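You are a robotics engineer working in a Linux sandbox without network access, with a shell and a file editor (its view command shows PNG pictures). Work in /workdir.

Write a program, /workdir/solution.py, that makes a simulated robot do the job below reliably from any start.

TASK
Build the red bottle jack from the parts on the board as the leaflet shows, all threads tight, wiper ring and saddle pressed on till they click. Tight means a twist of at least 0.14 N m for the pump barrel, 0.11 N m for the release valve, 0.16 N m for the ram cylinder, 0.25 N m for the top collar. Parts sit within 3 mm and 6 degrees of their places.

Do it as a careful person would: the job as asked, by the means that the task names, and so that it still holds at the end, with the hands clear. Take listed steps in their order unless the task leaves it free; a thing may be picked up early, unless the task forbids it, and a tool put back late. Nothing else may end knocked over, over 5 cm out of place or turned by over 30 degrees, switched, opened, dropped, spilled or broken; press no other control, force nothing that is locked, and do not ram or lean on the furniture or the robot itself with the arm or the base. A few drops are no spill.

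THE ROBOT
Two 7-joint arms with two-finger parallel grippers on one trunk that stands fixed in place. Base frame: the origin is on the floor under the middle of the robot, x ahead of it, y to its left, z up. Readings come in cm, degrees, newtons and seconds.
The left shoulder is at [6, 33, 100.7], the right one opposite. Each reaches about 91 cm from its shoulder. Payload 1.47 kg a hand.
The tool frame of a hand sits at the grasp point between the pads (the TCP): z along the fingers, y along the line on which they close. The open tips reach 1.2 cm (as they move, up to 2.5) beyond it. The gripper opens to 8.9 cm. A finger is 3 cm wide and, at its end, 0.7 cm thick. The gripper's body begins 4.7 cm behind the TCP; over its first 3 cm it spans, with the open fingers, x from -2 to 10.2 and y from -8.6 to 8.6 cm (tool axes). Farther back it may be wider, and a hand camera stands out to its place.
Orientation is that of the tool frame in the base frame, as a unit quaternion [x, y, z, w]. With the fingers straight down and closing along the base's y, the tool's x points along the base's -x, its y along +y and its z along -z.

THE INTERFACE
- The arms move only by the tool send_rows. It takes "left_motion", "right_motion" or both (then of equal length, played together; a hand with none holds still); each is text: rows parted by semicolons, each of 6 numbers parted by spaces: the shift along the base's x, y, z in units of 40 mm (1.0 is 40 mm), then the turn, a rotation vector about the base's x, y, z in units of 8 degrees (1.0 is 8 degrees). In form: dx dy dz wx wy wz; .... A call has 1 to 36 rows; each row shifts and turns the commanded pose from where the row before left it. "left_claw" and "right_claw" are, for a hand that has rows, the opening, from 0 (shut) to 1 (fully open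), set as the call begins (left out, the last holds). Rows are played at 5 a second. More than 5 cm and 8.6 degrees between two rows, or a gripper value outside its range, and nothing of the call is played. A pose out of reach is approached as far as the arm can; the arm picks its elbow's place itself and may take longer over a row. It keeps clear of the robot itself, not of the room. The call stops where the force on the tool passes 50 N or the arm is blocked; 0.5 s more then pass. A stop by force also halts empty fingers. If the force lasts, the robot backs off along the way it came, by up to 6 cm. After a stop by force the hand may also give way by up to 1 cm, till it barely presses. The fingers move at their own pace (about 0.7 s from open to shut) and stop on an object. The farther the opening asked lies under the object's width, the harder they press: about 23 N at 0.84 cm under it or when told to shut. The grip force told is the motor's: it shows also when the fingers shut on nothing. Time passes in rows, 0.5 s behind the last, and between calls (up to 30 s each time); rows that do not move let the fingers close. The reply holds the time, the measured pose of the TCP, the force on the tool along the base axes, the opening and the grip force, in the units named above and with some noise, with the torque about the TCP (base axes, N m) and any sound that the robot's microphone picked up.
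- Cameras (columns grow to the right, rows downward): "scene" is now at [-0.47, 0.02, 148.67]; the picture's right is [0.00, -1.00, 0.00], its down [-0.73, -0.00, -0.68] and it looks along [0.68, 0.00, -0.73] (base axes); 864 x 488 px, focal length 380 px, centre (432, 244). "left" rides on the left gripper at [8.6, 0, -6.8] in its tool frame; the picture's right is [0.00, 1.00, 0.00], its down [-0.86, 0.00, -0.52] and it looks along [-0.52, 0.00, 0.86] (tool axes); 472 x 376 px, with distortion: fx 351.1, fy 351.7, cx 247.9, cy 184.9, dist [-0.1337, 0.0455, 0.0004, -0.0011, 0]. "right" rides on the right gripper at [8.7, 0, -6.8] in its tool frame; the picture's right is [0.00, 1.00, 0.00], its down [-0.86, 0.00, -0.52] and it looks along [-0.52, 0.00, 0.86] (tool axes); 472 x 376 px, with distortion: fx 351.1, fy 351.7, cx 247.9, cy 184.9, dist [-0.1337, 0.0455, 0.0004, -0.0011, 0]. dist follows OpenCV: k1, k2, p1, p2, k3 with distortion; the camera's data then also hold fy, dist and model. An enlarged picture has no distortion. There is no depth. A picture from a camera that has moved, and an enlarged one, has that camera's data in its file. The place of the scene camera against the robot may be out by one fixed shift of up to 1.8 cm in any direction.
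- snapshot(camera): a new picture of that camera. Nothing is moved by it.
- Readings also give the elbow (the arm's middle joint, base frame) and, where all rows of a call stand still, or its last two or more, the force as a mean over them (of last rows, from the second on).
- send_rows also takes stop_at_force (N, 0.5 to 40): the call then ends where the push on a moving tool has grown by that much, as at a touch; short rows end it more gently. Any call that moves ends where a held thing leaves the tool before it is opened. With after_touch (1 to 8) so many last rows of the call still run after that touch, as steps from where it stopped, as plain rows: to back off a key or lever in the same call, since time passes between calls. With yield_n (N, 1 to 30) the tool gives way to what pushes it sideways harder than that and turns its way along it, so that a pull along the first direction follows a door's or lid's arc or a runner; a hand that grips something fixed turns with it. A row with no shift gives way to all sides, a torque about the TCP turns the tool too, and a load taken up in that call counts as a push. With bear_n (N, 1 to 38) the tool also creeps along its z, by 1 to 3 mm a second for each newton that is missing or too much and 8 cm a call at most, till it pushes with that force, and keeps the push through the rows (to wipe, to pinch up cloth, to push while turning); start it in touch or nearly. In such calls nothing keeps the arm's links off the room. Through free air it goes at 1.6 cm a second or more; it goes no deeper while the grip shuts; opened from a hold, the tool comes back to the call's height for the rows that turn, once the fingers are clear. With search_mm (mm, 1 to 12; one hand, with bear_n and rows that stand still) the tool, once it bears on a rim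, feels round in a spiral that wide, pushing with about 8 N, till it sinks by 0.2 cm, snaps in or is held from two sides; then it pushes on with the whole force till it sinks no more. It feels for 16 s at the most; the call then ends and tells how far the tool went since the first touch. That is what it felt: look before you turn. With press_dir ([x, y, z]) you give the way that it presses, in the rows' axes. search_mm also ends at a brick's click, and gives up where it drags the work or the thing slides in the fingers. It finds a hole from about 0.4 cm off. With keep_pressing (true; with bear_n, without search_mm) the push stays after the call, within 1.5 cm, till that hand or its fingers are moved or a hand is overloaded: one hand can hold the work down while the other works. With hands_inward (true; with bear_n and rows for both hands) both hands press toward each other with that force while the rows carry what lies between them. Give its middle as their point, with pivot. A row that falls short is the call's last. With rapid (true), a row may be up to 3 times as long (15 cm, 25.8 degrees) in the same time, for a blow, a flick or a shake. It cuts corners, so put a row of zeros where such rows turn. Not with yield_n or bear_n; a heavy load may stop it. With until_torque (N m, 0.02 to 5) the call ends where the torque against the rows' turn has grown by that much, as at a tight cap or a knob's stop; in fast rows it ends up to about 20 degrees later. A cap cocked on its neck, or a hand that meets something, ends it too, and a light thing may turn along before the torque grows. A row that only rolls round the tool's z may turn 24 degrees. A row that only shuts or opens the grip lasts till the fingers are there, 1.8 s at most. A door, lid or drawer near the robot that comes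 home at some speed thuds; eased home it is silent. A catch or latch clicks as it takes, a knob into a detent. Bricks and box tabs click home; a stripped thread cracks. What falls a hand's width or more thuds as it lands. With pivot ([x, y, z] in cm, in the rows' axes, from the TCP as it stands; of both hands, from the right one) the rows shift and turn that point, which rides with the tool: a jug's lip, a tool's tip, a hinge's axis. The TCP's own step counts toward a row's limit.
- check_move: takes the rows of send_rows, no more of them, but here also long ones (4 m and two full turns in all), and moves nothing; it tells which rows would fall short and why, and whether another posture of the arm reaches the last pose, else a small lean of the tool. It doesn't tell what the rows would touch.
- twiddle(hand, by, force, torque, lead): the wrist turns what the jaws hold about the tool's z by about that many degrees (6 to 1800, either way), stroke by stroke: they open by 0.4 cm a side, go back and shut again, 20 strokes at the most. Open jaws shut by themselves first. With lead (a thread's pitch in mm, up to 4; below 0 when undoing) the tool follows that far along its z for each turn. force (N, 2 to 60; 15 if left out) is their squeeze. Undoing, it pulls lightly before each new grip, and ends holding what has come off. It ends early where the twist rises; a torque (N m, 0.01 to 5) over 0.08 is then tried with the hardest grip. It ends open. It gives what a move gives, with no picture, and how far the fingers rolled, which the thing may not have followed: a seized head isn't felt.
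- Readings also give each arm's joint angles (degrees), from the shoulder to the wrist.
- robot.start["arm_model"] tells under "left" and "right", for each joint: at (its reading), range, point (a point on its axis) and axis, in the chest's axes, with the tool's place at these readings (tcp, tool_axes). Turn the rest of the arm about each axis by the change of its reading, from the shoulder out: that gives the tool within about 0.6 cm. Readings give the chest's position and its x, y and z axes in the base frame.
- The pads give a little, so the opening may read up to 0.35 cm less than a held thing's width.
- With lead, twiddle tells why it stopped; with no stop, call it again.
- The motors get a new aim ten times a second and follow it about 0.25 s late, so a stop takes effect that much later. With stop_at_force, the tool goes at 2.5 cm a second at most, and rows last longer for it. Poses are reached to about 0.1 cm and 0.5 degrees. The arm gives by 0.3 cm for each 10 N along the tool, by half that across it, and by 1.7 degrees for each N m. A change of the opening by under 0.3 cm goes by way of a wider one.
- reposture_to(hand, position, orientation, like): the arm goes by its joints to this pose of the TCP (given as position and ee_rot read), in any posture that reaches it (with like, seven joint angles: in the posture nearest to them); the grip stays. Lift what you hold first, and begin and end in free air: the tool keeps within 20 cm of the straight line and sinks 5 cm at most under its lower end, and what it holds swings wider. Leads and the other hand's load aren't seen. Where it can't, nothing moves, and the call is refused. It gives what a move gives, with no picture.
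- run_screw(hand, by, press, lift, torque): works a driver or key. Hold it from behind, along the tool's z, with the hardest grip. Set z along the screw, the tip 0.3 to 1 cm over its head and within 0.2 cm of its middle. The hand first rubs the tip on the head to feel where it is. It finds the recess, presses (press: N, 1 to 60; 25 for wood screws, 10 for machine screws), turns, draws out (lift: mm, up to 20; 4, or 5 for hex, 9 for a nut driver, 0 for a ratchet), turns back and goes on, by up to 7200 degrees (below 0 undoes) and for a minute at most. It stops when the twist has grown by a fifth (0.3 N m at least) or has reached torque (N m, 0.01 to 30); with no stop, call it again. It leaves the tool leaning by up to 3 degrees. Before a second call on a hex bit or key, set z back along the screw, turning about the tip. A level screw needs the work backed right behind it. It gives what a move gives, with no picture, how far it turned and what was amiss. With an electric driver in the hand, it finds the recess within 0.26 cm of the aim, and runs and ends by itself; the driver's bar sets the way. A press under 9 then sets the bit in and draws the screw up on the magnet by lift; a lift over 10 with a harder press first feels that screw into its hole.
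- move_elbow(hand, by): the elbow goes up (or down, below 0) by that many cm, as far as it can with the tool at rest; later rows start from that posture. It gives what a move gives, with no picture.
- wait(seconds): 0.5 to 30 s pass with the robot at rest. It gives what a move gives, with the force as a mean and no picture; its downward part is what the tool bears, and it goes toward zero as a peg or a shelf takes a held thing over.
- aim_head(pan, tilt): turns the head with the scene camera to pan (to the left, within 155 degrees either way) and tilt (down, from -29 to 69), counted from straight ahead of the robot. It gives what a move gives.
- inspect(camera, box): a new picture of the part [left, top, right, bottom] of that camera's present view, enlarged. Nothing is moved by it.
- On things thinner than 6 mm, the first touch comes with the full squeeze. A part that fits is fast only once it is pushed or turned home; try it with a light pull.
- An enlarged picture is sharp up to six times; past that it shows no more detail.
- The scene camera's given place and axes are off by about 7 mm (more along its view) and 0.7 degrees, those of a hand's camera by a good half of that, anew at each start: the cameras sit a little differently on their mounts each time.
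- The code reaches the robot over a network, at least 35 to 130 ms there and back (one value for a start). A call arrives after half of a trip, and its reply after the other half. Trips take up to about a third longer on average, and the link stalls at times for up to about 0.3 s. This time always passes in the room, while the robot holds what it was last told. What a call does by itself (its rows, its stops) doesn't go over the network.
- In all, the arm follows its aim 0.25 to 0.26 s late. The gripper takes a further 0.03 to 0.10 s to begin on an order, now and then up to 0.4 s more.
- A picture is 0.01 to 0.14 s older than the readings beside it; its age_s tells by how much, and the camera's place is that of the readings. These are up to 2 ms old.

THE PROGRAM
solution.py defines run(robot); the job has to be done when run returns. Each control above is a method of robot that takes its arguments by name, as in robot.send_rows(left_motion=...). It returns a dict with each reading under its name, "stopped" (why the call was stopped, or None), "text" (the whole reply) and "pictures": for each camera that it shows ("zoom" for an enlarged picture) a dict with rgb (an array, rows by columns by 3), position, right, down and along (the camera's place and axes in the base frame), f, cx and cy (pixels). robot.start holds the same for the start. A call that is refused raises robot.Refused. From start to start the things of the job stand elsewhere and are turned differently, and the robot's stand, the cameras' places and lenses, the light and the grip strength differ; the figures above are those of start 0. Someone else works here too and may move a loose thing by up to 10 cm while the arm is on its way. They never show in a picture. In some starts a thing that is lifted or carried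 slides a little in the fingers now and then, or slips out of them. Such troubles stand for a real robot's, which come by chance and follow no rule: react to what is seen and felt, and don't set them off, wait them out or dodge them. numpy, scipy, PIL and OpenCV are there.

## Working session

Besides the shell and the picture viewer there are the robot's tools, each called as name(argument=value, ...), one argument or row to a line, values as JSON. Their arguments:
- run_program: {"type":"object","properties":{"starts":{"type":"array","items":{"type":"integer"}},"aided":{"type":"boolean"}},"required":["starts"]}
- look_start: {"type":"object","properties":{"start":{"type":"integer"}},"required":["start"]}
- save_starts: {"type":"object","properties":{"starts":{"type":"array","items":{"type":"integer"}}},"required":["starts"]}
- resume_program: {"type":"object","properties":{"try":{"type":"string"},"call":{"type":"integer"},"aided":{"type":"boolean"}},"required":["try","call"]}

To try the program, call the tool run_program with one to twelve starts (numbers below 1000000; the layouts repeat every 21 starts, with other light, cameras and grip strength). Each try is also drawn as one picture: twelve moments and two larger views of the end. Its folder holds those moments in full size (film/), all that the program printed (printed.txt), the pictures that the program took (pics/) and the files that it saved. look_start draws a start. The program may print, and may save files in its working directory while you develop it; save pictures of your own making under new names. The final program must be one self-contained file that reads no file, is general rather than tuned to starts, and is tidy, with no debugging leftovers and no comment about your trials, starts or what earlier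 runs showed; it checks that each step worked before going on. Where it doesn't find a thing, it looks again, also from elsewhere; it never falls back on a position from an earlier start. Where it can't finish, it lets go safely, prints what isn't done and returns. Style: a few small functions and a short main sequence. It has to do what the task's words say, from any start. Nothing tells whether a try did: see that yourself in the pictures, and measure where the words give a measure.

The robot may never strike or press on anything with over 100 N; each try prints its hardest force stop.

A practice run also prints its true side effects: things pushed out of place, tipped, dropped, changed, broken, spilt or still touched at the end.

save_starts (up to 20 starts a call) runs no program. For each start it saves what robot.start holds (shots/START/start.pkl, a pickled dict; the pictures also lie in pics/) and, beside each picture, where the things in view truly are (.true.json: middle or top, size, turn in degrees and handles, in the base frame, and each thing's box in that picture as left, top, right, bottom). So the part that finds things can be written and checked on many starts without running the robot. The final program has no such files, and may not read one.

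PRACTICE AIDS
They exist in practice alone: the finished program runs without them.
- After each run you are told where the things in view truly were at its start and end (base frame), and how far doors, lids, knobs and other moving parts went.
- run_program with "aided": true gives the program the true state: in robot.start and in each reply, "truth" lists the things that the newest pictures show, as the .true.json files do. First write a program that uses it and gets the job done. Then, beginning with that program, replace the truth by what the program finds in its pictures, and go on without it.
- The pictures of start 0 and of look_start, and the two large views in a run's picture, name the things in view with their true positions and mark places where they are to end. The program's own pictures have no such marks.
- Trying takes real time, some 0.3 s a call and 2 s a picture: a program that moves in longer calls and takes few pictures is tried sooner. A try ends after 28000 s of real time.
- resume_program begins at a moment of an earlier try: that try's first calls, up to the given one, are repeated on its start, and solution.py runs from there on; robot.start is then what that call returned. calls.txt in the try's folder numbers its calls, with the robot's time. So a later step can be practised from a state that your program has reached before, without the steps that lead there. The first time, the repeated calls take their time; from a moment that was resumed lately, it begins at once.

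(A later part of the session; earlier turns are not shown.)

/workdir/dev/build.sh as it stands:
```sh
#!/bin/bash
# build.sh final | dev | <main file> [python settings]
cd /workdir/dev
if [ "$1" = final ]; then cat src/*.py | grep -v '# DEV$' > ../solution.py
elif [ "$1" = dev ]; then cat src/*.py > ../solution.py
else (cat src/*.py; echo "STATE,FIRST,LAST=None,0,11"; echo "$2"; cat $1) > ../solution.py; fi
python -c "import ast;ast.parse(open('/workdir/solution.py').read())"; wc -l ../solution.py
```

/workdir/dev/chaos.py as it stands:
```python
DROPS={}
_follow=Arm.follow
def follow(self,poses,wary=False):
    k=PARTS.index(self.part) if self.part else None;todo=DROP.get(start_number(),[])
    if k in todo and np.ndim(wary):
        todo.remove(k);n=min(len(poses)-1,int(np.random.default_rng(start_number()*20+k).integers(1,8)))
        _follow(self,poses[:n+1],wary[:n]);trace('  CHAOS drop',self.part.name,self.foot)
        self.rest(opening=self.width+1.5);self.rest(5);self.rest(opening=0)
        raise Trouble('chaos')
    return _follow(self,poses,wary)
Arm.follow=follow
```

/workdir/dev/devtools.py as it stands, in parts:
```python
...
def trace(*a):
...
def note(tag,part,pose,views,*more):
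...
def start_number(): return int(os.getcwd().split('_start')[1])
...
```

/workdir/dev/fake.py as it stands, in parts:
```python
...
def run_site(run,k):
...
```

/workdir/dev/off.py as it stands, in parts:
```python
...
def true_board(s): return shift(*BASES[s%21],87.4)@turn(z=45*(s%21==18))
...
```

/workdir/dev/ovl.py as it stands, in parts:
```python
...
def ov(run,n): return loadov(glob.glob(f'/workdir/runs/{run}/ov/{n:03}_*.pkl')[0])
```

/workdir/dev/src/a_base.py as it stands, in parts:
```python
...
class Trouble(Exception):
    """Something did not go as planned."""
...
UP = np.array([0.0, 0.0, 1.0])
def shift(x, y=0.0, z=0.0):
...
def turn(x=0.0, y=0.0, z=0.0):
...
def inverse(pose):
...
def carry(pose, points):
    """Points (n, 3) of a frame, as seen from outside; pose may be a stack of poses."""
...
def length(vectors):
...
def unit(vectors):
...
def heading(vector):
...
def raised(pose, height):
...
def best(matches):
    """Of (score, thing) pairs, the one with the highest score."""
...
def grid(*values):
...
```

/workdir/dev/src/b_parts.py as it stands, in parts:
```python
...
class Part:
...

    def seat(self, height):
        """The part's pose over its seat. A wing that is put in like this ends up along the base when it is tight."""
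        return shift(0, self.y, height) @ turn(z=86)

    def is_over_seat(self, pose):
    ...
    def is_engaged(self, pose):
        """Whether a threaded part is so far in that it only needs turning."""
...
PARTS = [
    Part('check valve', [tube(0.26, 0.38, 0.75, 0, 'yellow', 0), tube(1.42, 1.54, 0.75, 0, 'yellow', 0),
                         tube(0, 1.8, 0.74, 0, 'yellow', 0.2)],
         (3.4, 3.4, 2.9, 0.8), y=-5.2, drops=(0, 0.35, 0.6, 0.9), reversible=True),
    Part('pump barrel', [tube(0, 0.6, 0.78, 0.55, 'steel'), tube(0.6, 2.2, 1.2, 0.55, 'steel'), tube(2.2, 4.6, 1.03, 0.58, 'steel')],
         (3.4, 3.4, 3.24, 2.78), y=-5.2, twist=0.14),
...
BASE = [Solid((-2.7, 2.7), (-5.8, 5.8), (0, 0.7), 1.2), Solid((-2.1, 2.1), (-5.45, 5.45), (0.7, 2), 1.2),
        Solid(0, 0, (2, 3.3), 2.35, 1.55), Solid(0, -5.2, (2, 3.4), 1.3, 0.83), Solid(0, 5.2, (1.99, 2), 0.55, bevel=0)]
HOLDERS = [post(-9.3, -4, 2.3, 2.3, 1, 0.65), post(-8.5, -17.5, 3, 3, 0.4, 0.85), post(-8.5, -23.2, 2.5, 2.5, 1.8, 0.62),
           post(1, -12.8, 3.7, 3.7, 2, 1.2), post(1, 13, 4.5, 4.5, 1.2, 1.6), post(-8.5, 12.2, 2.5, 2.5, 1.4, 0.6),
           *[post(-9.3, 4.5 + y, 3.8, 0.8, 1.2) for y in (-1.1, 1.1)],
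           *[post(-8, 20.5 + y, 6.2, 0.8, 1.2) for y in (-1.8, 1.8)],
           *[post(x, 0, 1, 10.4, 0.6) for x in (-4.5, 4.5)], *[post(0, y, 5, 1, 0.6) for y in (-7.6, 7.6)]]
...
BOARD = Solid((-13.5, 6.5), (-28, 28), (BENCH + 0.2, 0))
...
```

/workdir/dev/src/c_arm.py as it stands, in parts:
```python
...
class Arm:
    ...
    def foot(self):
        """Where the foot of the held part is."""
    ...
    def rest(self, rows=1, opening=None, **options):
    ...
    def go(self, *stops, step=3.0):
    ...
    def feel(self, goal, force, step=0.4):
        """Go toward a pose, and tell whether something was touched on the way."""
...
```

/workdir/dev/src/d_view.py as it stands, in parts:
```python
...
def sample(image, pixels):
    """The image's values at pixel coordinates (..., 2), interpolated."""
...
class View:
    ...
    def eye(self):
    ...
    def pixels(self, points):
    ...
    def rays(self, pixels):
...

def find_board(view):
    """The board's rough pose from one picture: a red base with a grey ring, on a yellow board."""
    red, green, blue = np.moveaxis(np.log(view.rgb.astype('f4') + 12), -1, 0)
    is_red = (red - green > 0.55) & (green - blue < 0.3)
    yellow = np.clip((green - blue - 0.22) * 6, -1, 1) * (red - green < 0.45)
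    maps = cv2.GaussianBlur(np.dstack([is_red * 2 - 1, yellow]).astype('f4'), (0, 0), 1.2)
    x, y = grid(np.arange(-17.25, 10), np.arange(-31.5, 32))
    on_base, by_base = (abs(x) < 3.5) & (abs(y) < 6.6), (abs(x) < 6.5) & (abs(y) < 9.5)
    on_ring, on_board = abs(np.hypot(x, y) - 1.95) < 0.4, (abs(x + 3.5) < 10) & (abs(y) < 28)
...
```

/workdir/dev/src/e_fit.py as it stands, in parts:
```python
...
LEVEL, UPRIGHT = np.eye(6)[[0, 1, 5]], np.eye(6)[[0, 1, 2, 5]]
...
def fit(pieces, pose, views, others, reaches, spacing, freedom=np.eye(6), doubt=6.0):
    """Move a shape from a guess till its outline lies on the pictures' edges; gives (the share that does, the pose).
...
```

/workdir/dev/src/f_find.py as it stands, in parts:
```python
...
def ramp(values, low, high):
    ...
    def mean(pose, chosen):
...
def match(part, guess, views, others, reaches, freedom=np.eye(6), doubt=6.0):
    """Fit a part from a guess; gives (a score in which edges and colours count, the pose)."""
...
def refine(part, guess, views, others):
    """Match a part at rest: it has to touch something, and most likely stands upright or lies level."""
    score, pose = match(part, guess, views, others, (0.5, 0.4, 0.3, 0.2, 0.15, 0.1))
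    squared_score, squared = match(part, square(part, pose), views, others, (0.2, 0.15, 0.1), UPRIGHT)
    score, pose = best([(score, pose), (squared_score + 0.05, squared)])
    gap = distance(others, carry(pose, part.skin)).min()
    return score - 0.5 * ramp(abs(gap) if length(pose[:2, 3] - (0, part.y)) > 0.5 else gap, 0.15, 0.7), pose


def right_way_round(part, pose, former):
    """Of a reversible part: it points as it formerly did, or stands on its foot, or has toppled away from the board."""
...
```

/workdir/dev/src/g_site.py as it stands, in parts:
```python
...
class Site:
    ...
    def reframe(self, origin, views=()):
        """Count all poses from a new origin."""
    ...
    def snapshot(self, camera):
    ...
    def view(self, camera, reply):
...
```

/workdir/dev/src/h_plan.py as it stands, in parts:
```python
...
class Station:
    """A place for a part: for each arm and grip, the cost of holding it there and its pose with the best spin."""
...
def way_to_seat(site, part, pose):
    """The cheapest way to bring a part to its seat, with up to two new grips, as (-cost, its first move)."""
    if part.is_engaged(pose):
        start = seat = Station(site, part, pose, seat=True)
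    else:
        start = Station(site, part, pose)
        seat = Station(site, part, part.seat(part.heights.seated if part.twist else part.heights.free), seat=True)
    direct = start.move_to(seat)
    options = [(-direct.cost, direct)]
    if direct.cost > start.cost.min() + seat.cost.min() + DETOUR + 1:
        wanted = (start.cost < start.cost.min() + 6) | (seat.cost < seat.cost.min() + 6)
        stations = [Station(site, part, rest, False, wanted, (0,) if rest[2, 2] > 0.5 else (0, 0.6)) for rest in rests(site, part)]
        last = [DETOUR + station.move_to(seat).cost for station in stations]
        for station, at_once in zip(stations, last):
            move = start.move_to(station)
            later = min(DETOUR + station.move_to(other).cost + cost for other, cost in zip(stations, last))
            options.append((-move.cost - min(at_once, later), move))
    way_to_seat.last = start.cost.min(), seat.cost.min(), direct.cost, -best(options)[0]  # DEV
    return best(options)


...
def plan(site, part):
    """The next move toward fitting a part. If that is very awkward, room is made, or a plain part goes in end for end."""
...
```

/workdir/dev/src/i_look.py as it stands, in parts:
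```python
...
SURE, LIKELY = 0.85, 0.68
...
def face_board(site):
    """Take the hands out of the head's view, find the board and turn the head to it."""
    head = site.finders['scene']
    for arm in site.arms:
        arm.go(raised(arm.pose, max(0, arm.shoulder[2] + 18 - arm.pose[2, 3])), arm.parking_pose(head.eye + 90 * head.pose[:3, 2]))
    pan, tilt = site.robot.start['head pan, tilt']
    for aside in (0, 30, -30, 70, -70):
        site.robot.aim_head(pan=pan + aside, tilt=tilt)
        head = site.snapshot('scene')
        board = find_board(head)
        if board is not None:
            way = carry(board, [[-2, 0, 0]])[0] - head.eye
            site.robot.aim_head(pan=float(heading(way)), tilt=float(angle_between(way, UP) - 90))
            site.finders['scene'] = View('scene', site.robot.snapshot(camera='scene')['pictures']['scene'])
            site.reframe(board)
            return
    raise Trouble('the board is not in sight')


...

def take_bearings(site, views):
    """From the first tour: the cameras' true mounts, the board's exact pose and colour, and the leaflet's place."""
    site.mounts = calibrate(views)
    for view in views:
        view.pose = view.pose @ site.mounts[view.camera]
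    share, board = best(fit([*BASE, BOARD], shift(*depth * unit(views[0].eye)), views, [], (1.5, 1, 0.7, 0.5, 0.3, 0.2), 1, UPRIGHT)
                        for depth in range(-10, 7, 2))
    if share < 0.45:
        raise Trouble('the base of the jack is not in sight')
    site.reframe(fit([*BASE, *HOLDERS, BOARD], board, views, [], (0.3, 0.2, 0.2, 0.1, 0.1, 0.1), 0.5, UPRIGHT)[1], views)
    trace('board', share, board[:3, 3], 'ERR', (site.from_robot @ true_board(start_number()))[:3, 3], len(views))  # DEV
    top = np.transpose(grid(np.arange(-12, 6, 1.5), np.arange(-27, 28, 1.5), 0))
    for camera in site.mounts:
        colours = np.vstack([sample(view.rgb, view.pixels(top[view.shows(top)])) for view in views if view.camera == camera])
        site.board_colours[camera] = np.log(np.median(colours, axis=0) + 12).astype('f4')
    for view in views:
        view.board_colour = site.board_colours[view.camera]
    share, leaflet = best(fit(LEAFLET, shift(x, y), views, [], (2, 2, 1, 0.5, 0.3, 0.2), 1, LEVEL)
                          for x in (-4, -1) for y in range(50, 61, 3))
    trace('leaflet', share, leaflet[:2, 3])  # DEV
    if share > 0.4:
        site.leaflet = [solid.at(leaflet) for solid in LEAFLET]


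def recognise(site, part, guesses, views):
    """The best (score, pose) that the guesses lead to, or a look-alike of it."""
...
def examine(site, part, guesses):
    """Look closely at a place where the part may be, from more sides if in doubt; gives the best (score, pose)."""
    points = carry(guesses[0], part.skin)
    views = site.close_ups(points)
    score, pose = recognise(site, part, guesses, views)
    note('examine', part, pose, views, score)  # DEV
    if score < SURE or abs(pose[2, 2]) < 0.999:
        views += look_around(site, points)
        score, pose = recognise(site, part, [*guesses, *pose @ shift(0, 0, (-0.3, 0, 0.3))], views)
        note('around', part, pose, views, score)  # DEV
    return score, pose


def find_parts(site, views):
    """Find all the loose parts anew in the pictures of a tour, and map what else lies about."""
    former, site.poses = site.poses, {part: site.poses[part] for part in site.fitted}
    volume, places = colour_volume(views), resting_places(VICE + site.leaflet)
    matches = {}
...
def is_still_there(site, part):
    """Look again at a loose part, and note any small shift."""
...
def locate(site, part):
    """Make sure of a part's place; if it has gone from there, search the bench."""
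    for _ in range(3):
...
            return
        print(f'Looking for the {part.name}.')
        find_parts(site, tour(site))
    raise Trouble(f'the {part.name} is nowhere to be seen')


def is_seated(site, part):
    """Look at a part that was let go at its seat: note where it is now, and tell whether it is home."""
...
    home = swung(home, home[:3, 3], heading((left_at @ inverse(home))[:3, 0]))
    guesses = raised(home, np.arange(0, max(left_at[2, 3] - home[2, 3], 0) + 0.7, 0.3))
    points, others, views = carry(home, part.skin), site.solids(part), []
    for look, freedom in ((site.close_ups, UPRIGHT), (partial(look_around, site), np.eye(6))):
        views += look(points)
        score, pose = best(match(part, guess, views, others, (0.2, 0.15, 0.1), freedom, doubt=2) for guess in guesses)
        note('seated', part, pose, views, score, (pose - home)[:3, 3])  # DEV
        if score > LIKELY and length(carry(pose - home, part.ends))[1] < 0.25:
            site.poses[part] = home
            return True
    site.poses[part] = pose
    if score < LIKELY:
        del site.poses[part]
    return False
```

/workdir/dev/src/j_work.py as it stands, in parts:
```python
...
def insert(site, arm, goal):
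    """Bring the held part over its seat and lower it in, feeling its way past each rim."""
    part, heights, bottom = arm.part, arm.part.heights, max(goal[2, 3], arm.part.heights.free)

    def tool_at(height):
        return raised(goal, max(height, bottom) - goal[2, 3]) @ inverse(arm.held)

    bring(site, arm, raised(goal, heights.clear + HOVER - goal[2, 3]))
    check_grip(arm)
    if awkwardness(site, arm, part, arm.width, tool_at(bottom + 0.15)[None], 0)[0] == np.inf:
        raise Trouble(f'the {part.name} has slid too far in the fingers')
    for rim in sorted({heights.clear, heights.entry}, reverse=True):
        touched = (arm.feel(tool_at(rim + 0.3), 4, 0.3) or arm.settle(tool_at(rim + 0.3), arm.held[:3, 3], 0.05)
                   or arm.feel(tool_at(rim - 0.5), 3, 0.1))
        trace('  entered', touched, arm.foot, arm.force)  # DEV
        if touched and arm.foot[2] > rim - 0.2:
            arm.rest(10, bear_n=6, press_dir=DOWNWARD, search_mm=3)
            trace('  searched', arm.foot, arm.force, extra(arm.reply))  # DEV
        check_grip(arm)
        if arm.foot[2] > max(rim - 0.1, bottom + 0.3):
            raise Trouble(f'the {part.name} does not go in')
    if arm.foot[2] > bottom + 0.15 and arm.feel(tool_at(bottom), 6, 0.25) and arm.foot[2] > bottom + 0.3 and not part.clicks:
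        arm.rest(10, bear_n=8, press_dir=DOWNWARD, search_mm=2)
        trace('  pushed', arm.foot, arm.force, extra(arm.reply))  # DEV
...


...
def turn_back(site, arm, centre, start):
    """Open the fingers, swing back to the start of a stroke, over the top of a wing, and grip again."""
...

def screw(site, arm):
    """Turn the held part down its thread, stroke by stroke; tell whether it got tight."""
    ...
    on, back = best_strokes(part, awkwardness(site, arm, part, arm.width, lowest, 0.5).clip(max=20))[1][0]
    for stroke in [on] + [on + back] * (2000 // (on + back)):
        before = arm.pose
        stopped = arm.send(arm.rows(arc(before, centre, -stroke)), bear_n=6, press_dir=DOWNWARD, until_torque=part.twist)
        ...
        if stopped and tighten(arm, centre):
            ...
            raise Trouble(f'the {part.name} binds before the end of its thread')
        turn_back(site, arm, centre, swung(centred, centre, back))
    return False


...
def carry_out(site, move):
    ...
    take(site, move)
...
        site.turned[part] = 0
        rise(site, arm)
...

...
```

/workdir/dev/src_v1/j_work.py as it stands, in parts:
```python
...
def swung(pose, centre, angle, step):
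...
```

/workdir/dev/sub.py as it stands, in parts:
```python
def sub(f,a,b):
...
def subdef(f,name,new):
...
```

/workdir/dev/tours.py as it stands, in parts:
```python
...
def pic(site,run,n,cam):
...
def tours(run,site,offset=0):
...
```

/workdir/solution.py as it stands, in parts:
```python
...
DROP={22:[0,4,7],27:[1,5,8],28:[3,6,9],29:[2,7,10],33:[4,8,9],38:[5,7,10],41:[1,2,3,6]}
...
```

View /tmp/m.png

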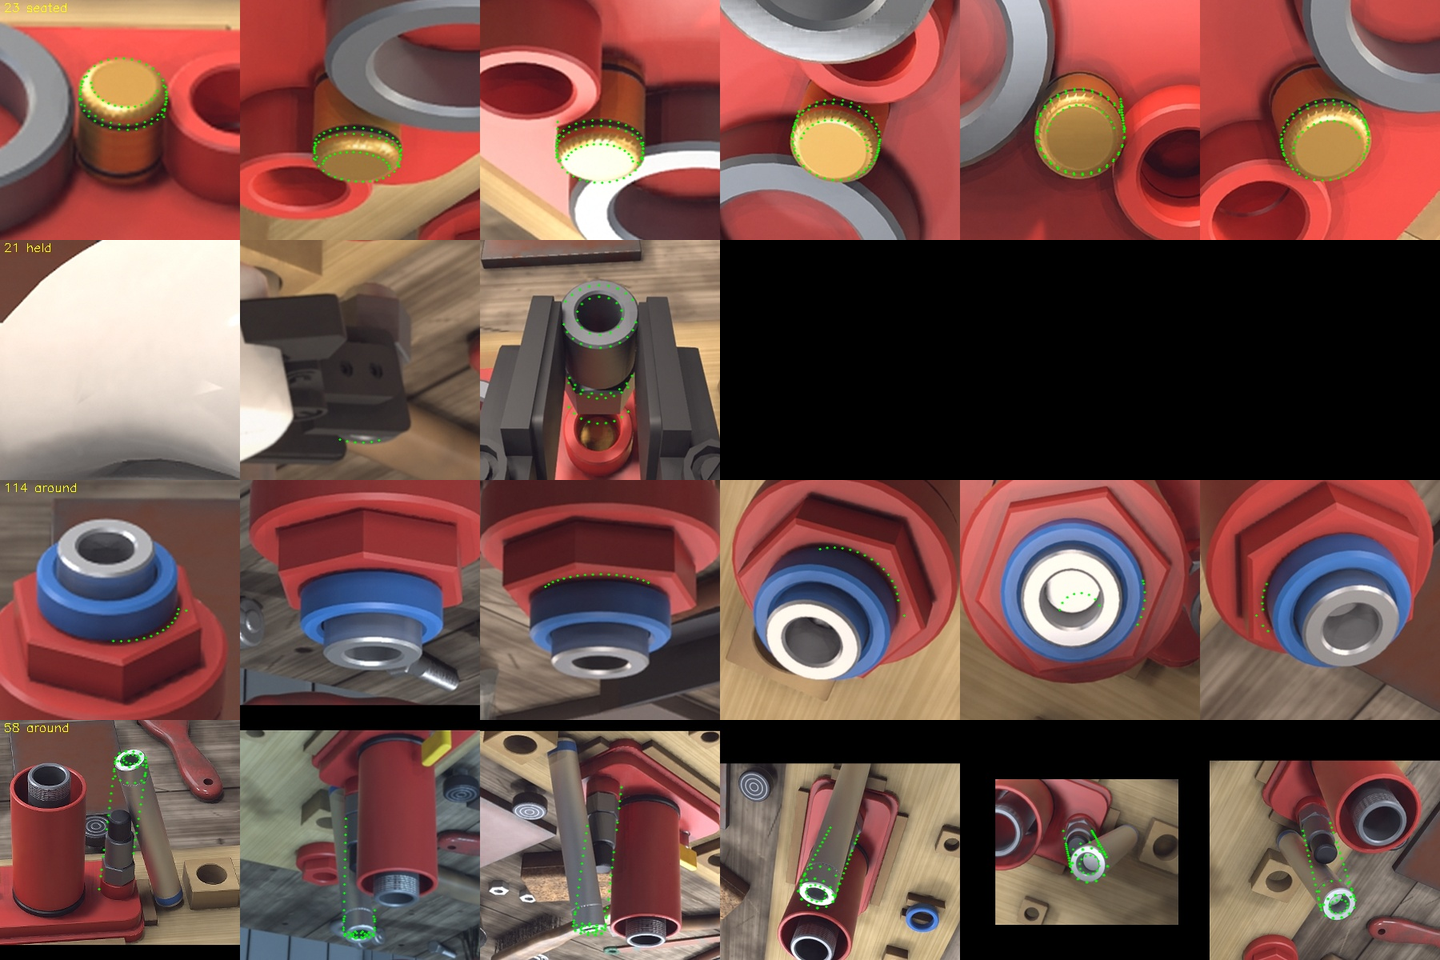

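```bash
cd /workdir/dev; python - <<'E'
from sub import *
subdef('src/d_view.py','find_board','''
def red_and_yellow(view):
    """Two maps of a picture that are 1 where it is red, or yellow, and -1 where it is not."""
    red, green, blue = np.moveaxis(np.log(view.rgb.astype('f4') + 12), -1, 0)
    is_red = (red - green > 0.55) & (green - blue < 0.3)
    maps = np.dstack([is_red * 2 - 1, np.clip((green - blue - 0.22) * 6, -1, 1) * (red - green < 0.45)])
    return np.pad(cv2.GaussianBlur(maps.astype('f4'), (0, 0), 1.2)[1:-1, 1:-1], ((1, 1), (1, 1), (0, 0)))


def find_board(views):
    """The board's rough pose: a red base with a grey ring, on a yellow board. The first view has to show it."""
    head, maps = views[0], [red_and_yellow(view) for view in views]
    x, y = grid(np.arange(-17.25, 10), np.arange(-31.5, 32))
    on_base, by_base = (abs(x) < 3.5) & (abs(y) < 6.6), (abs(x) < 6.5) & (abs(y) < 9.5)
    on_ring, on_board = abs(np.hypot(x, y) - 1.95) < 0.4, (abs(x + 3.5) < 10) & (abs(y) < 28)
    points = np.c_[x, y, 2.0 * on_base + 1.3 * on_ring]
    weights = np.c_[np.where(on_base & ~on_ring, 4, -2 * by_base), np.where(on_board, 1, -1.5) * ~by_base]

    def poses(ray, depth, yaw):
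        return shift(*np.moveaxis(head.eye + np.multiply.outer(depth, ray) - 2 * UP, -1, 0)) @ turn(z=yaw)

    def score(pose):
        seen = np.mean([sample(layers, view.pixels(carry(pose, points))) for view, layers in zip(views, maps)], axis=0)
        return (seen * weights).sum() / np.abs(weights).sum()

    _, _, stats, middles = cv2.connectedComponentsWithStats((maps[0][..., 0] > 0).astype('u1'))
    guesses = []
    for area, middle in zip(stats[1:, cv2.CC_STAT_AREA], middles[1:]):
        depth = head.focal[0] * np.sqrt(75 / area)
        if 40 < depth < 180:
            guesses.extend(poses(head.rays(middle), *grid(depth * np.arange(0.6, 1.4, 0.04), np.arange(0, 360, 7.5))))
    if not guesses:
        return None
    guess = max(guesses, key=score)
    found = optimize.minimize(lambda v: -score(guess @ shift(*v[:3]) @ turn(z=v[3])), np.zeros(4), method='Nelder-Mead',
                              options={'initial_simplex': 2 * np.eye(5, 4)})
    trace('board score', -found.fun)  # DEV
    return guess @ shift(*found.x[:3]) @ turn(z=found.x[3]) if -found.fun > 0.25 else None
''')
sub('src/i_look.py',"""        head = site.snapshot('scene')
        board = find_board(head)
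""","""        head = site.snapshot('scene')
        board = find_board([head, site.snapshot('left'), site.snapshot('right')])
""")
E
cat > boardtest.py <<'E'
from tours import *
import time
def rough(run):
    s=int(run.split('start')[1]);site=run_site(run,0);M=site.mounts;site.mounts={c:np.eye(4) for c in M};site.from_robot=inverse(true_board(s))
    V=[pic(site,run,n,c) for n,c in ((0,'scene'),(5,'left'),(6,'right'))]
    out=[]
    for W in (V[:1],V):
        B=find_board(W);out+=[B[:3,3].round(1),round(heading(B[:3,0]),1)]
    print(run,*out)
import off
S=[];off.trace=lambda *a:print(round(a[1],2),end=' ')
for f in sorted(glob.glob('/workdir/runs/0*/state0.pkl'))[int(sys.argv[1])::2]:
    run=f.split('/')[3]
    if run[:3] in('016','020','021') or run=='019_start26': rough(run)
E
export OMP_NUM_THREADS=1; (python boardtest.py 0 >/tmp/h0.txt 2>&1 & python boardtest.py 1 > /tmp/h1.txt 2>&1; wait); cat /tmp/h[01].txt; grep -h -A7 "^pump barrel.*True" ../runs/0[12]*/trace.txt | grep "entered\|searched\|lowered\|pushed" | cut -c1-44 | tr '\n' ' ' | sed 's/ entered/\nentered/g'
```

```text
0.48 0.42 016_start13 [-0.3 -0.2  2.7] -0.5 [0.2 0.  0.2] -0.2
0.47 0.38 016_start2 [-0.9 -0.3  2.2] 0.3 [-0.1 -0.2  0.7] -0.0
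0.5 0.43 016_start8 [-1.  -1.7  1.6] -1.1 [-0.4 -1.7  0.3] 0.0
0.49 0.39 020_start21 [-1.3  1.3  1.9] 0.3 [-0.2  0.6  0.6] 1.3
0.47 0.4 020_start24 [-1.2 -0.   2.6] 0.7 [-1.   0.1  1.2] 1.3
0.46 0.41 020_start34 [-2.4  1.   3. ] 0.3 [0.2 0.9 0.2] 0.2
0.49 0.4 020_start39 [-2.2  0.5  1.8] 0.3 [-0.4  0.4 -0. ] 0.4
0.47 0.41 021_start27 [-1.5 -1.   1.7] 1.1 [-0.8 -0.5 -0.2] 2.1
0.51 0.35 021_start29 [-0.9 -1.3  1. ] -0.1 [ 0.6 -1.3 -0.4] -0.2
0.49 0.43 021_start38 [-0.1  0.2  1. ] -0.0 [-0.3 -0.1  0.5] 0.1
0.5 0.42 016_start16 [-2.   0.1  1.7] 1.0 [-0.3 -0.2 -0.1] 0.5
0.48 0.43 016_start3 [-1.1 -0.1  1.6] 0.6 [-0.2 -0.4  0.5] 0.2
0.49 0.39 019_start26 [-0.7  0.8  2.2] 0.3 [-0.4  0.7  0.7] 0.6
0.45 0.37 020_start23 [-0.5  0.3  1.7] 1.4 [0.  0.3 0.5] 0.7
0.49 0.41 020_start31 [-2.6 -0.6  3.6] 0.5 [-0.3 -0.3  0.2] 0.0
0.48 0.42 020_start37 [-0.8  0.   2.2] 0.2 [ 0.3 -0.2  0.1] 0.1
0.5 0.4 021_start22 [-2.3  2.4  2.1] 0.3 [-1.3  0.2  0.9] 1.5
0.49 0.38 021_start28 [-0.5 -0.7  4.5] 0.4 [ 0.3 -0.4  1.1] 2.1
0.46 0.42 021_start33 [-4.8  0.   4.9] 0.6 [-0.1  0.  -0. ] 0.4
0.41 0.41 021_start41 [-8.9 -2.9  8.1] 0.1 [-0.8 -0.2  0.9] -0.2
 lowered True [-0.05 -5.23 3.2 ] [-0.1 -0.1   lowered True [ 0.07 -5.22 3.19] [-0.4 0. -0  lowered True [-0.09 -5.22 3.24] [-0.8 -0.4   lowered True [ 0.03 -5.21 3.19] [ 0.1 0.3 - 
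entered True [-0. -5.16 3.29] [-1.7 -1.7 -0  lowered False [-0. -5.16 3.29] [-1.7 -1.7 - 
entered True [-0.06 -5.22 3.22] [ 0.7 -0.2   searched [ 0.09 -5.17 3.17] [ 0.3 -0.5 0. ]  lowered [ 0.09 -5.17 3.17] [ 0.3 -0.5 0. ]  
entered True [ 0.04 -5.2 3.38] [0.8 0.2 0.4  searched [-0.02 -5.24 3.34] [ 1.4 -0.7 -0.4  lowered [-0.02 -5.24 3.34] [ 1.4 -0.7 -0.4] 
entered True [-0.01 -5.17 3.24] [-0.9 -1.1   searched [ 0.02 -5.18 3.2 ] [-0.8 0.5 0.5]   lowered [ 0.02 -5.18 3.2 ] [-0.8 0.5 0.5] T 
entered True [-0.04 -5.17 3.32] [-0.5 -0.1   searched [-0.14 -5.26 3.31] [-0.1 0.1 0.5]   lowered [-0.14 -5.26 3.31] [-0.1 0.1 0.5] T 
entered True [-0.04 -5.16 3.29] [ 0.3 1. -1  searched [-0.02 -5.19 3.26] [ 0.7 0.1 -0.6]  lowered [-0.02 -5.19 3.26] [ 0.7 0.1 -0.6]  
entered True [-0.03 -5.17 3.26] [-0.3 0.3 -  searched [-0.03 -5.22 3.26] [ 0.4 -0.3 0.5]  lowered [-0.03 -5.22 3.26] [ 0.4 -0.3 0.5]  
entered True [-0.01 -5.21 3.38] [ 0.8 0.1 -  searched [ 0.12 -5.14 3.39] [-4.41 6.8 6.2   lowered [ 0.12 -5.13 3.39] [-3.11 6.7 6.7 ] 
entered True [-0.05 -5.14 3.31] [ 0. -0.3 -  searched [-0.06 -5.24 3.29] [ 0.3 1. -0.8]   lowered [-0.06 -5.24 3.29] [ 0.3 1. -0.8] T 
entered True [-0.05 -5.2 3.38] [-0.5 -0.4 -  searched [-0.11 -5.25 3.36] [-0.4 -0.5 -0.1  lowered [-0.11 -5.25 3.36] [-0.4 -0.5 -0.1] 
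entered True [-0.09 -5.18 3.26] [-0.28 -1.5  searched [-0.14 -5.18 3.27] [10.68 -0.64 1.  lowered [-0.14 -5.18 3.27] [10.68 -0.64 1.  
entered True [-0.02 -5.22 3.23] [ 1.7 -1. -  searched [ 0.12 -5.11 3.21] [-6.51 6.69 6.9  lowered [ 0.12 -5.11 3.21] [-6.51 6.69 6.9  
entered True [-0.04 -5.14 3.39] [-0.6 0.6 -  searched [ 0.14 -5.11 3.28] [-2.8 5.1 6.7]   lowered [ 0.14 -5.11 3.28] [-2.8 5.1 6.7] T 
entered True [-0.04 -5.21 3.36] [-0.6 -0.1   searched [ 0.01 -5.16 3.3 ] [-9.5 -3.71 8.4  lowered [ 0.01 -5.16 3.3 ] [-9.5 -3.71 8.4  
entered False [ 0.04 -5.23 3.44] [ 0.4 0.1   lowered [ 0.08 -5.2 3.43] [-0.9 -0.2 3.1] T 
entered True [-0.06 -5.21 3.36] [-1.4 -0.2   searched [-0.12 -5.22 3.36] [0. 0.1 0.2] ['  lowered [-0.12 -5.22 3.36] [0. 0.1 0.2] TRU 
entered True [ 0.01 -5.23 3.21] [-1.1 -0.2   searched [ 0.11 -5.33 3.14] [-0.4 1. 5.8] [  lowered [ 0.11 -5.33 3.14] [-0.4 1. 5.8] TR 
```

```bash
cd /workdir/dev; python - <<'E'
from sub import *
sub('src/d_view.py',"seen = np.mean([sample(layers, view.pixels(carry(pose, points))) for view, layers in zip(views, maps)], axis=0)","seen = sum(sample(layers, view.pixels(carry(pose, points))) for view, layers in zip(views, maps))")
sub('src/d_view.py',"-found.fun > 0.25","-found.fun > 0.35")
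sub('src/i_look.py',"""    share, board = best(fit([*BASE, BOARD], shift(*depth * unit(views[0].eye)), views, [], (1.5, 1, 0.7, 0.5, 0.3, 0.2), 1, UPRIGHT)
                        for depth in range(-10, 7, 2))
    if share < 0.45:
        raise Trouble('the base of the jack is not in sight')
    site.reframe(fit([*BASE, *HOLDERS, BOARD], board, views, [], (0.3, 0.2, 0.2, 0.1, 0.1, 0.1), 0.5, UPRIGHT)[1], views)
    trace('board', share, board[:3, 3], 'ERR',""","""    site.reframe(fit_board(views), views)
    trace('board ERR',""")
sub('src/i_look.py',"def take_bearings(",'''def fit_board(views):
    """The board's exact pose, from the edges of the base and the holders."""
    board = np.eye(4)
    for _ in range(2):
        share, board = best(fit([*BASE, BOARD], guess, views, [], (1, 0.7, 0.5, 0.3, 0.3, 0.2), 1, UPRIGHT)
                            for guess in shift(*grid((-1.5, 0, 1.5), (-1.5, 0, 1.5), (-0.7, 0.7))) @ board)
        trace('board', share, board[:3, 3])  # DEV
    if share < 0.5:
        raise Trouble('the base of the jack is not in sight')
    return fit([*BASE, *HOLDERS, BOARD], board, views, [], (0.3, 0.2, 0.2, 0.1, 0.1, 0.1), 0.5, UPRIGHT)[1]


def take_bearings(''')
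sub('src/f_find.py',"""    return score - 0.5 * ramp(abs(gap) if length(pose[:2, 3] - (0, part.y)) > 0.5 else gap, 0.15, 0.7), pose""","""    upright = right_way_round(part, pose, None)
    sunk_in = part.is_over_seat(upright) and upright[2, 3] > part.heights.seated - 0.4
    return score - 0.5 * ramp(gap if sunk_in else abs(gap), 0.15, 0.7), pose""")
sub('src/i_look.py',"""        note('around', part, pose, views, score)  # DEV
""","""        note('around', part, pose, views, score)  # DEV
    if score < LIKELY:
        leans = turn(*grid((-24, -12, 0, 12, 24), (-24, -12, 0, 12, 24)))
        tipped = np.vstack([shift(*end) @ leans @ shift(*-end) @ pose for end in carry(pose, part.ends)])
        rough = [match(part, guess, views, (), (0.6, 0.4, 0.2)) for guess in tipped]
        score, pose = recognise(site, part, [pose, best(rough)[1]], views)
        note('tipped', part, pose, views, score)  # DEV
""")
sub('src/i_look.py',"if part in site.poses and ((part.round and part.is_engaged(site.poses[part])) or is_still_there(site, part)):","if part in site.poses and is_still_there(site, part):")
sub('src/h_plan.py',"start = seat = Station(site, part, pose, seat=True)","start = seat = Station(site, part, part.seat(pose[2, 3], heading(pose[:3, 0])), seat=True)")
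sub('src/b_parts.py',"def seat(self, height):","def seat(self, height, spin=86):")
sub('src/b_parts.py',"""A wing that is put in like this ends up along the base when it is tight.\"\"\"
        return shift(0, self.y, height) @ turn(z=86)""","""A wing that is put in with this spin ends up along the base.\"\"\"
        return shift(0, self.y, height) @ turn(z=spin)""")
sub('src/i_look.py',"""    left_at, home = site.poses[part], part.seat(part.heights.seated)
    home = swung(home, home[:3, 3], heading((left_at @ inverse(home))[:3, 0]))
""","""    left_at = site.poses[part]
    home = part.seat(part.heights.seated, heading(left_at[:3, 0]))
""")
sub('src/j_work.py',"if touched and arm.foot[2] > rim - 0.2:","if (touched or part.twist) and arm.foot[2] > rim - 0.2:")
sub('src/j_work.py',"def screw(",'''def is_caught(arm):
    """Whether the held part resists a light pull."""
    before = arm.pose
    caught = arm.feel(raised(before, 0.7), 4, 0.1)
    trace('  pull', caught, (arm.pose - before)[2, 3])  # DEV
    arm.feel(before, 3, 0.1)
    return caught


def screw(''')
sub('src/j_work.py',"""    for stroke in [on] + [on + back] * (2000 // (on + back)):
""","""    is_caught(arm)  # DEV
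    for count, stroke in enumerate([on] + [on + back] * (2000 // (on + back))):
""")
sub('src/j_work.py',"""        turn_back(site, arm, centre, swung""","""        if count == 0 and not is_caught(arm):
            break
        turn_back(site, arm, centre, swung""")
sub('src/j_work.py',"    if not part.is_engaged(move.start):\n","    if not (part.is_engaged(move.start) and is_caught(arm)):\n")
E
cat > t.py <<'E'
from tours import *
from ovl import *
import time,off
d=ov('021_start38',114);print(refine(d['part'],d['pose'],d['views'],d['others'])[0])
d=ov('021_start29',58);site=run_site('021_start29',7);site.close_ups=lambda p:d['views'][:3];off.look_around=lambda s,p:d['views'][3:];DEV['site']=site
t=time.time();s,p=examine(site,d['part'],[d['pose']]);print(s,d['part'].middle(p),time.time()-t)
site.poses[d['part']]=p;m=plan(site,d['part']);print(m.cost,m.final)
for run in ('021_start22','021_start28','021_start41'):
    site=run_site(run,0);V=tours(run,site)[0];t=time.time();B=fit_board(V);print((inverse(B)@site.from_robot@true_board(int(run[9:])))[:3,3],time.time()-t)
E
OMP_NUM_THREADS=1 python t.py
```

```text
0.4091832584426085
 #1 examine slr 0.26 tilt 4.77
 #2 around slrrrr 0.44 tilt 5.0
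 #3 tipped slrrrr 0.93 tilt 15.75
0.9300981454854987 [ 0.37 -7.6   7.05] 5.763036489486694
2.560124963271436 True
board 0.66 [-0. -1.7 0.01]
board 0.66 [-0. -1.7 0.01]
[0.   0.01 0.06] 11.204036474227905
board 0.66 [-0. -0. -0.01]
board 0.66 [-0. -0. -0.01]
[-0.04  0.1   0.07] 13.898519277572632
board 0.62 [ 0. -0. -0.01]
board 0.62 [ 0. -0. -0.01]
[-0.   -0.07  0.1 ] 11.017836332321167
```

```bash
cd /workdir/dev; sed -i 's/integers(1,8)/integers(4,10)/' chaos.py; cat >> chaos.py <<'E'
_rise=rise
def rise(site,arm):
    _rise(site,arm);todo=DROP.get(start_number(),[])
    if -PARTS.index(arm.part) in todo and PARTS.index(arm.part):
        todo.remove(-PARTS.index(arm.part));f=arm.foot
        arm.go(shift(*f+[3.5,0,0])@turn(y=20)@shift(*-f)@arm.pose,step=1);trace('  CHAOS topple',arm.part.name,arm.foot)
        arm.rest(opening=arm.width+1.5);arm.rest(5);arm.rest(opening=0)
        raise Trouble('chaos')
E
./build.sh chaos.py "DROP={25:[-7],32:[-7,-2],43:[8],30:[9],36:[4],40:[5],54:[3]}"
```

```text
1780 ../solution.py
```

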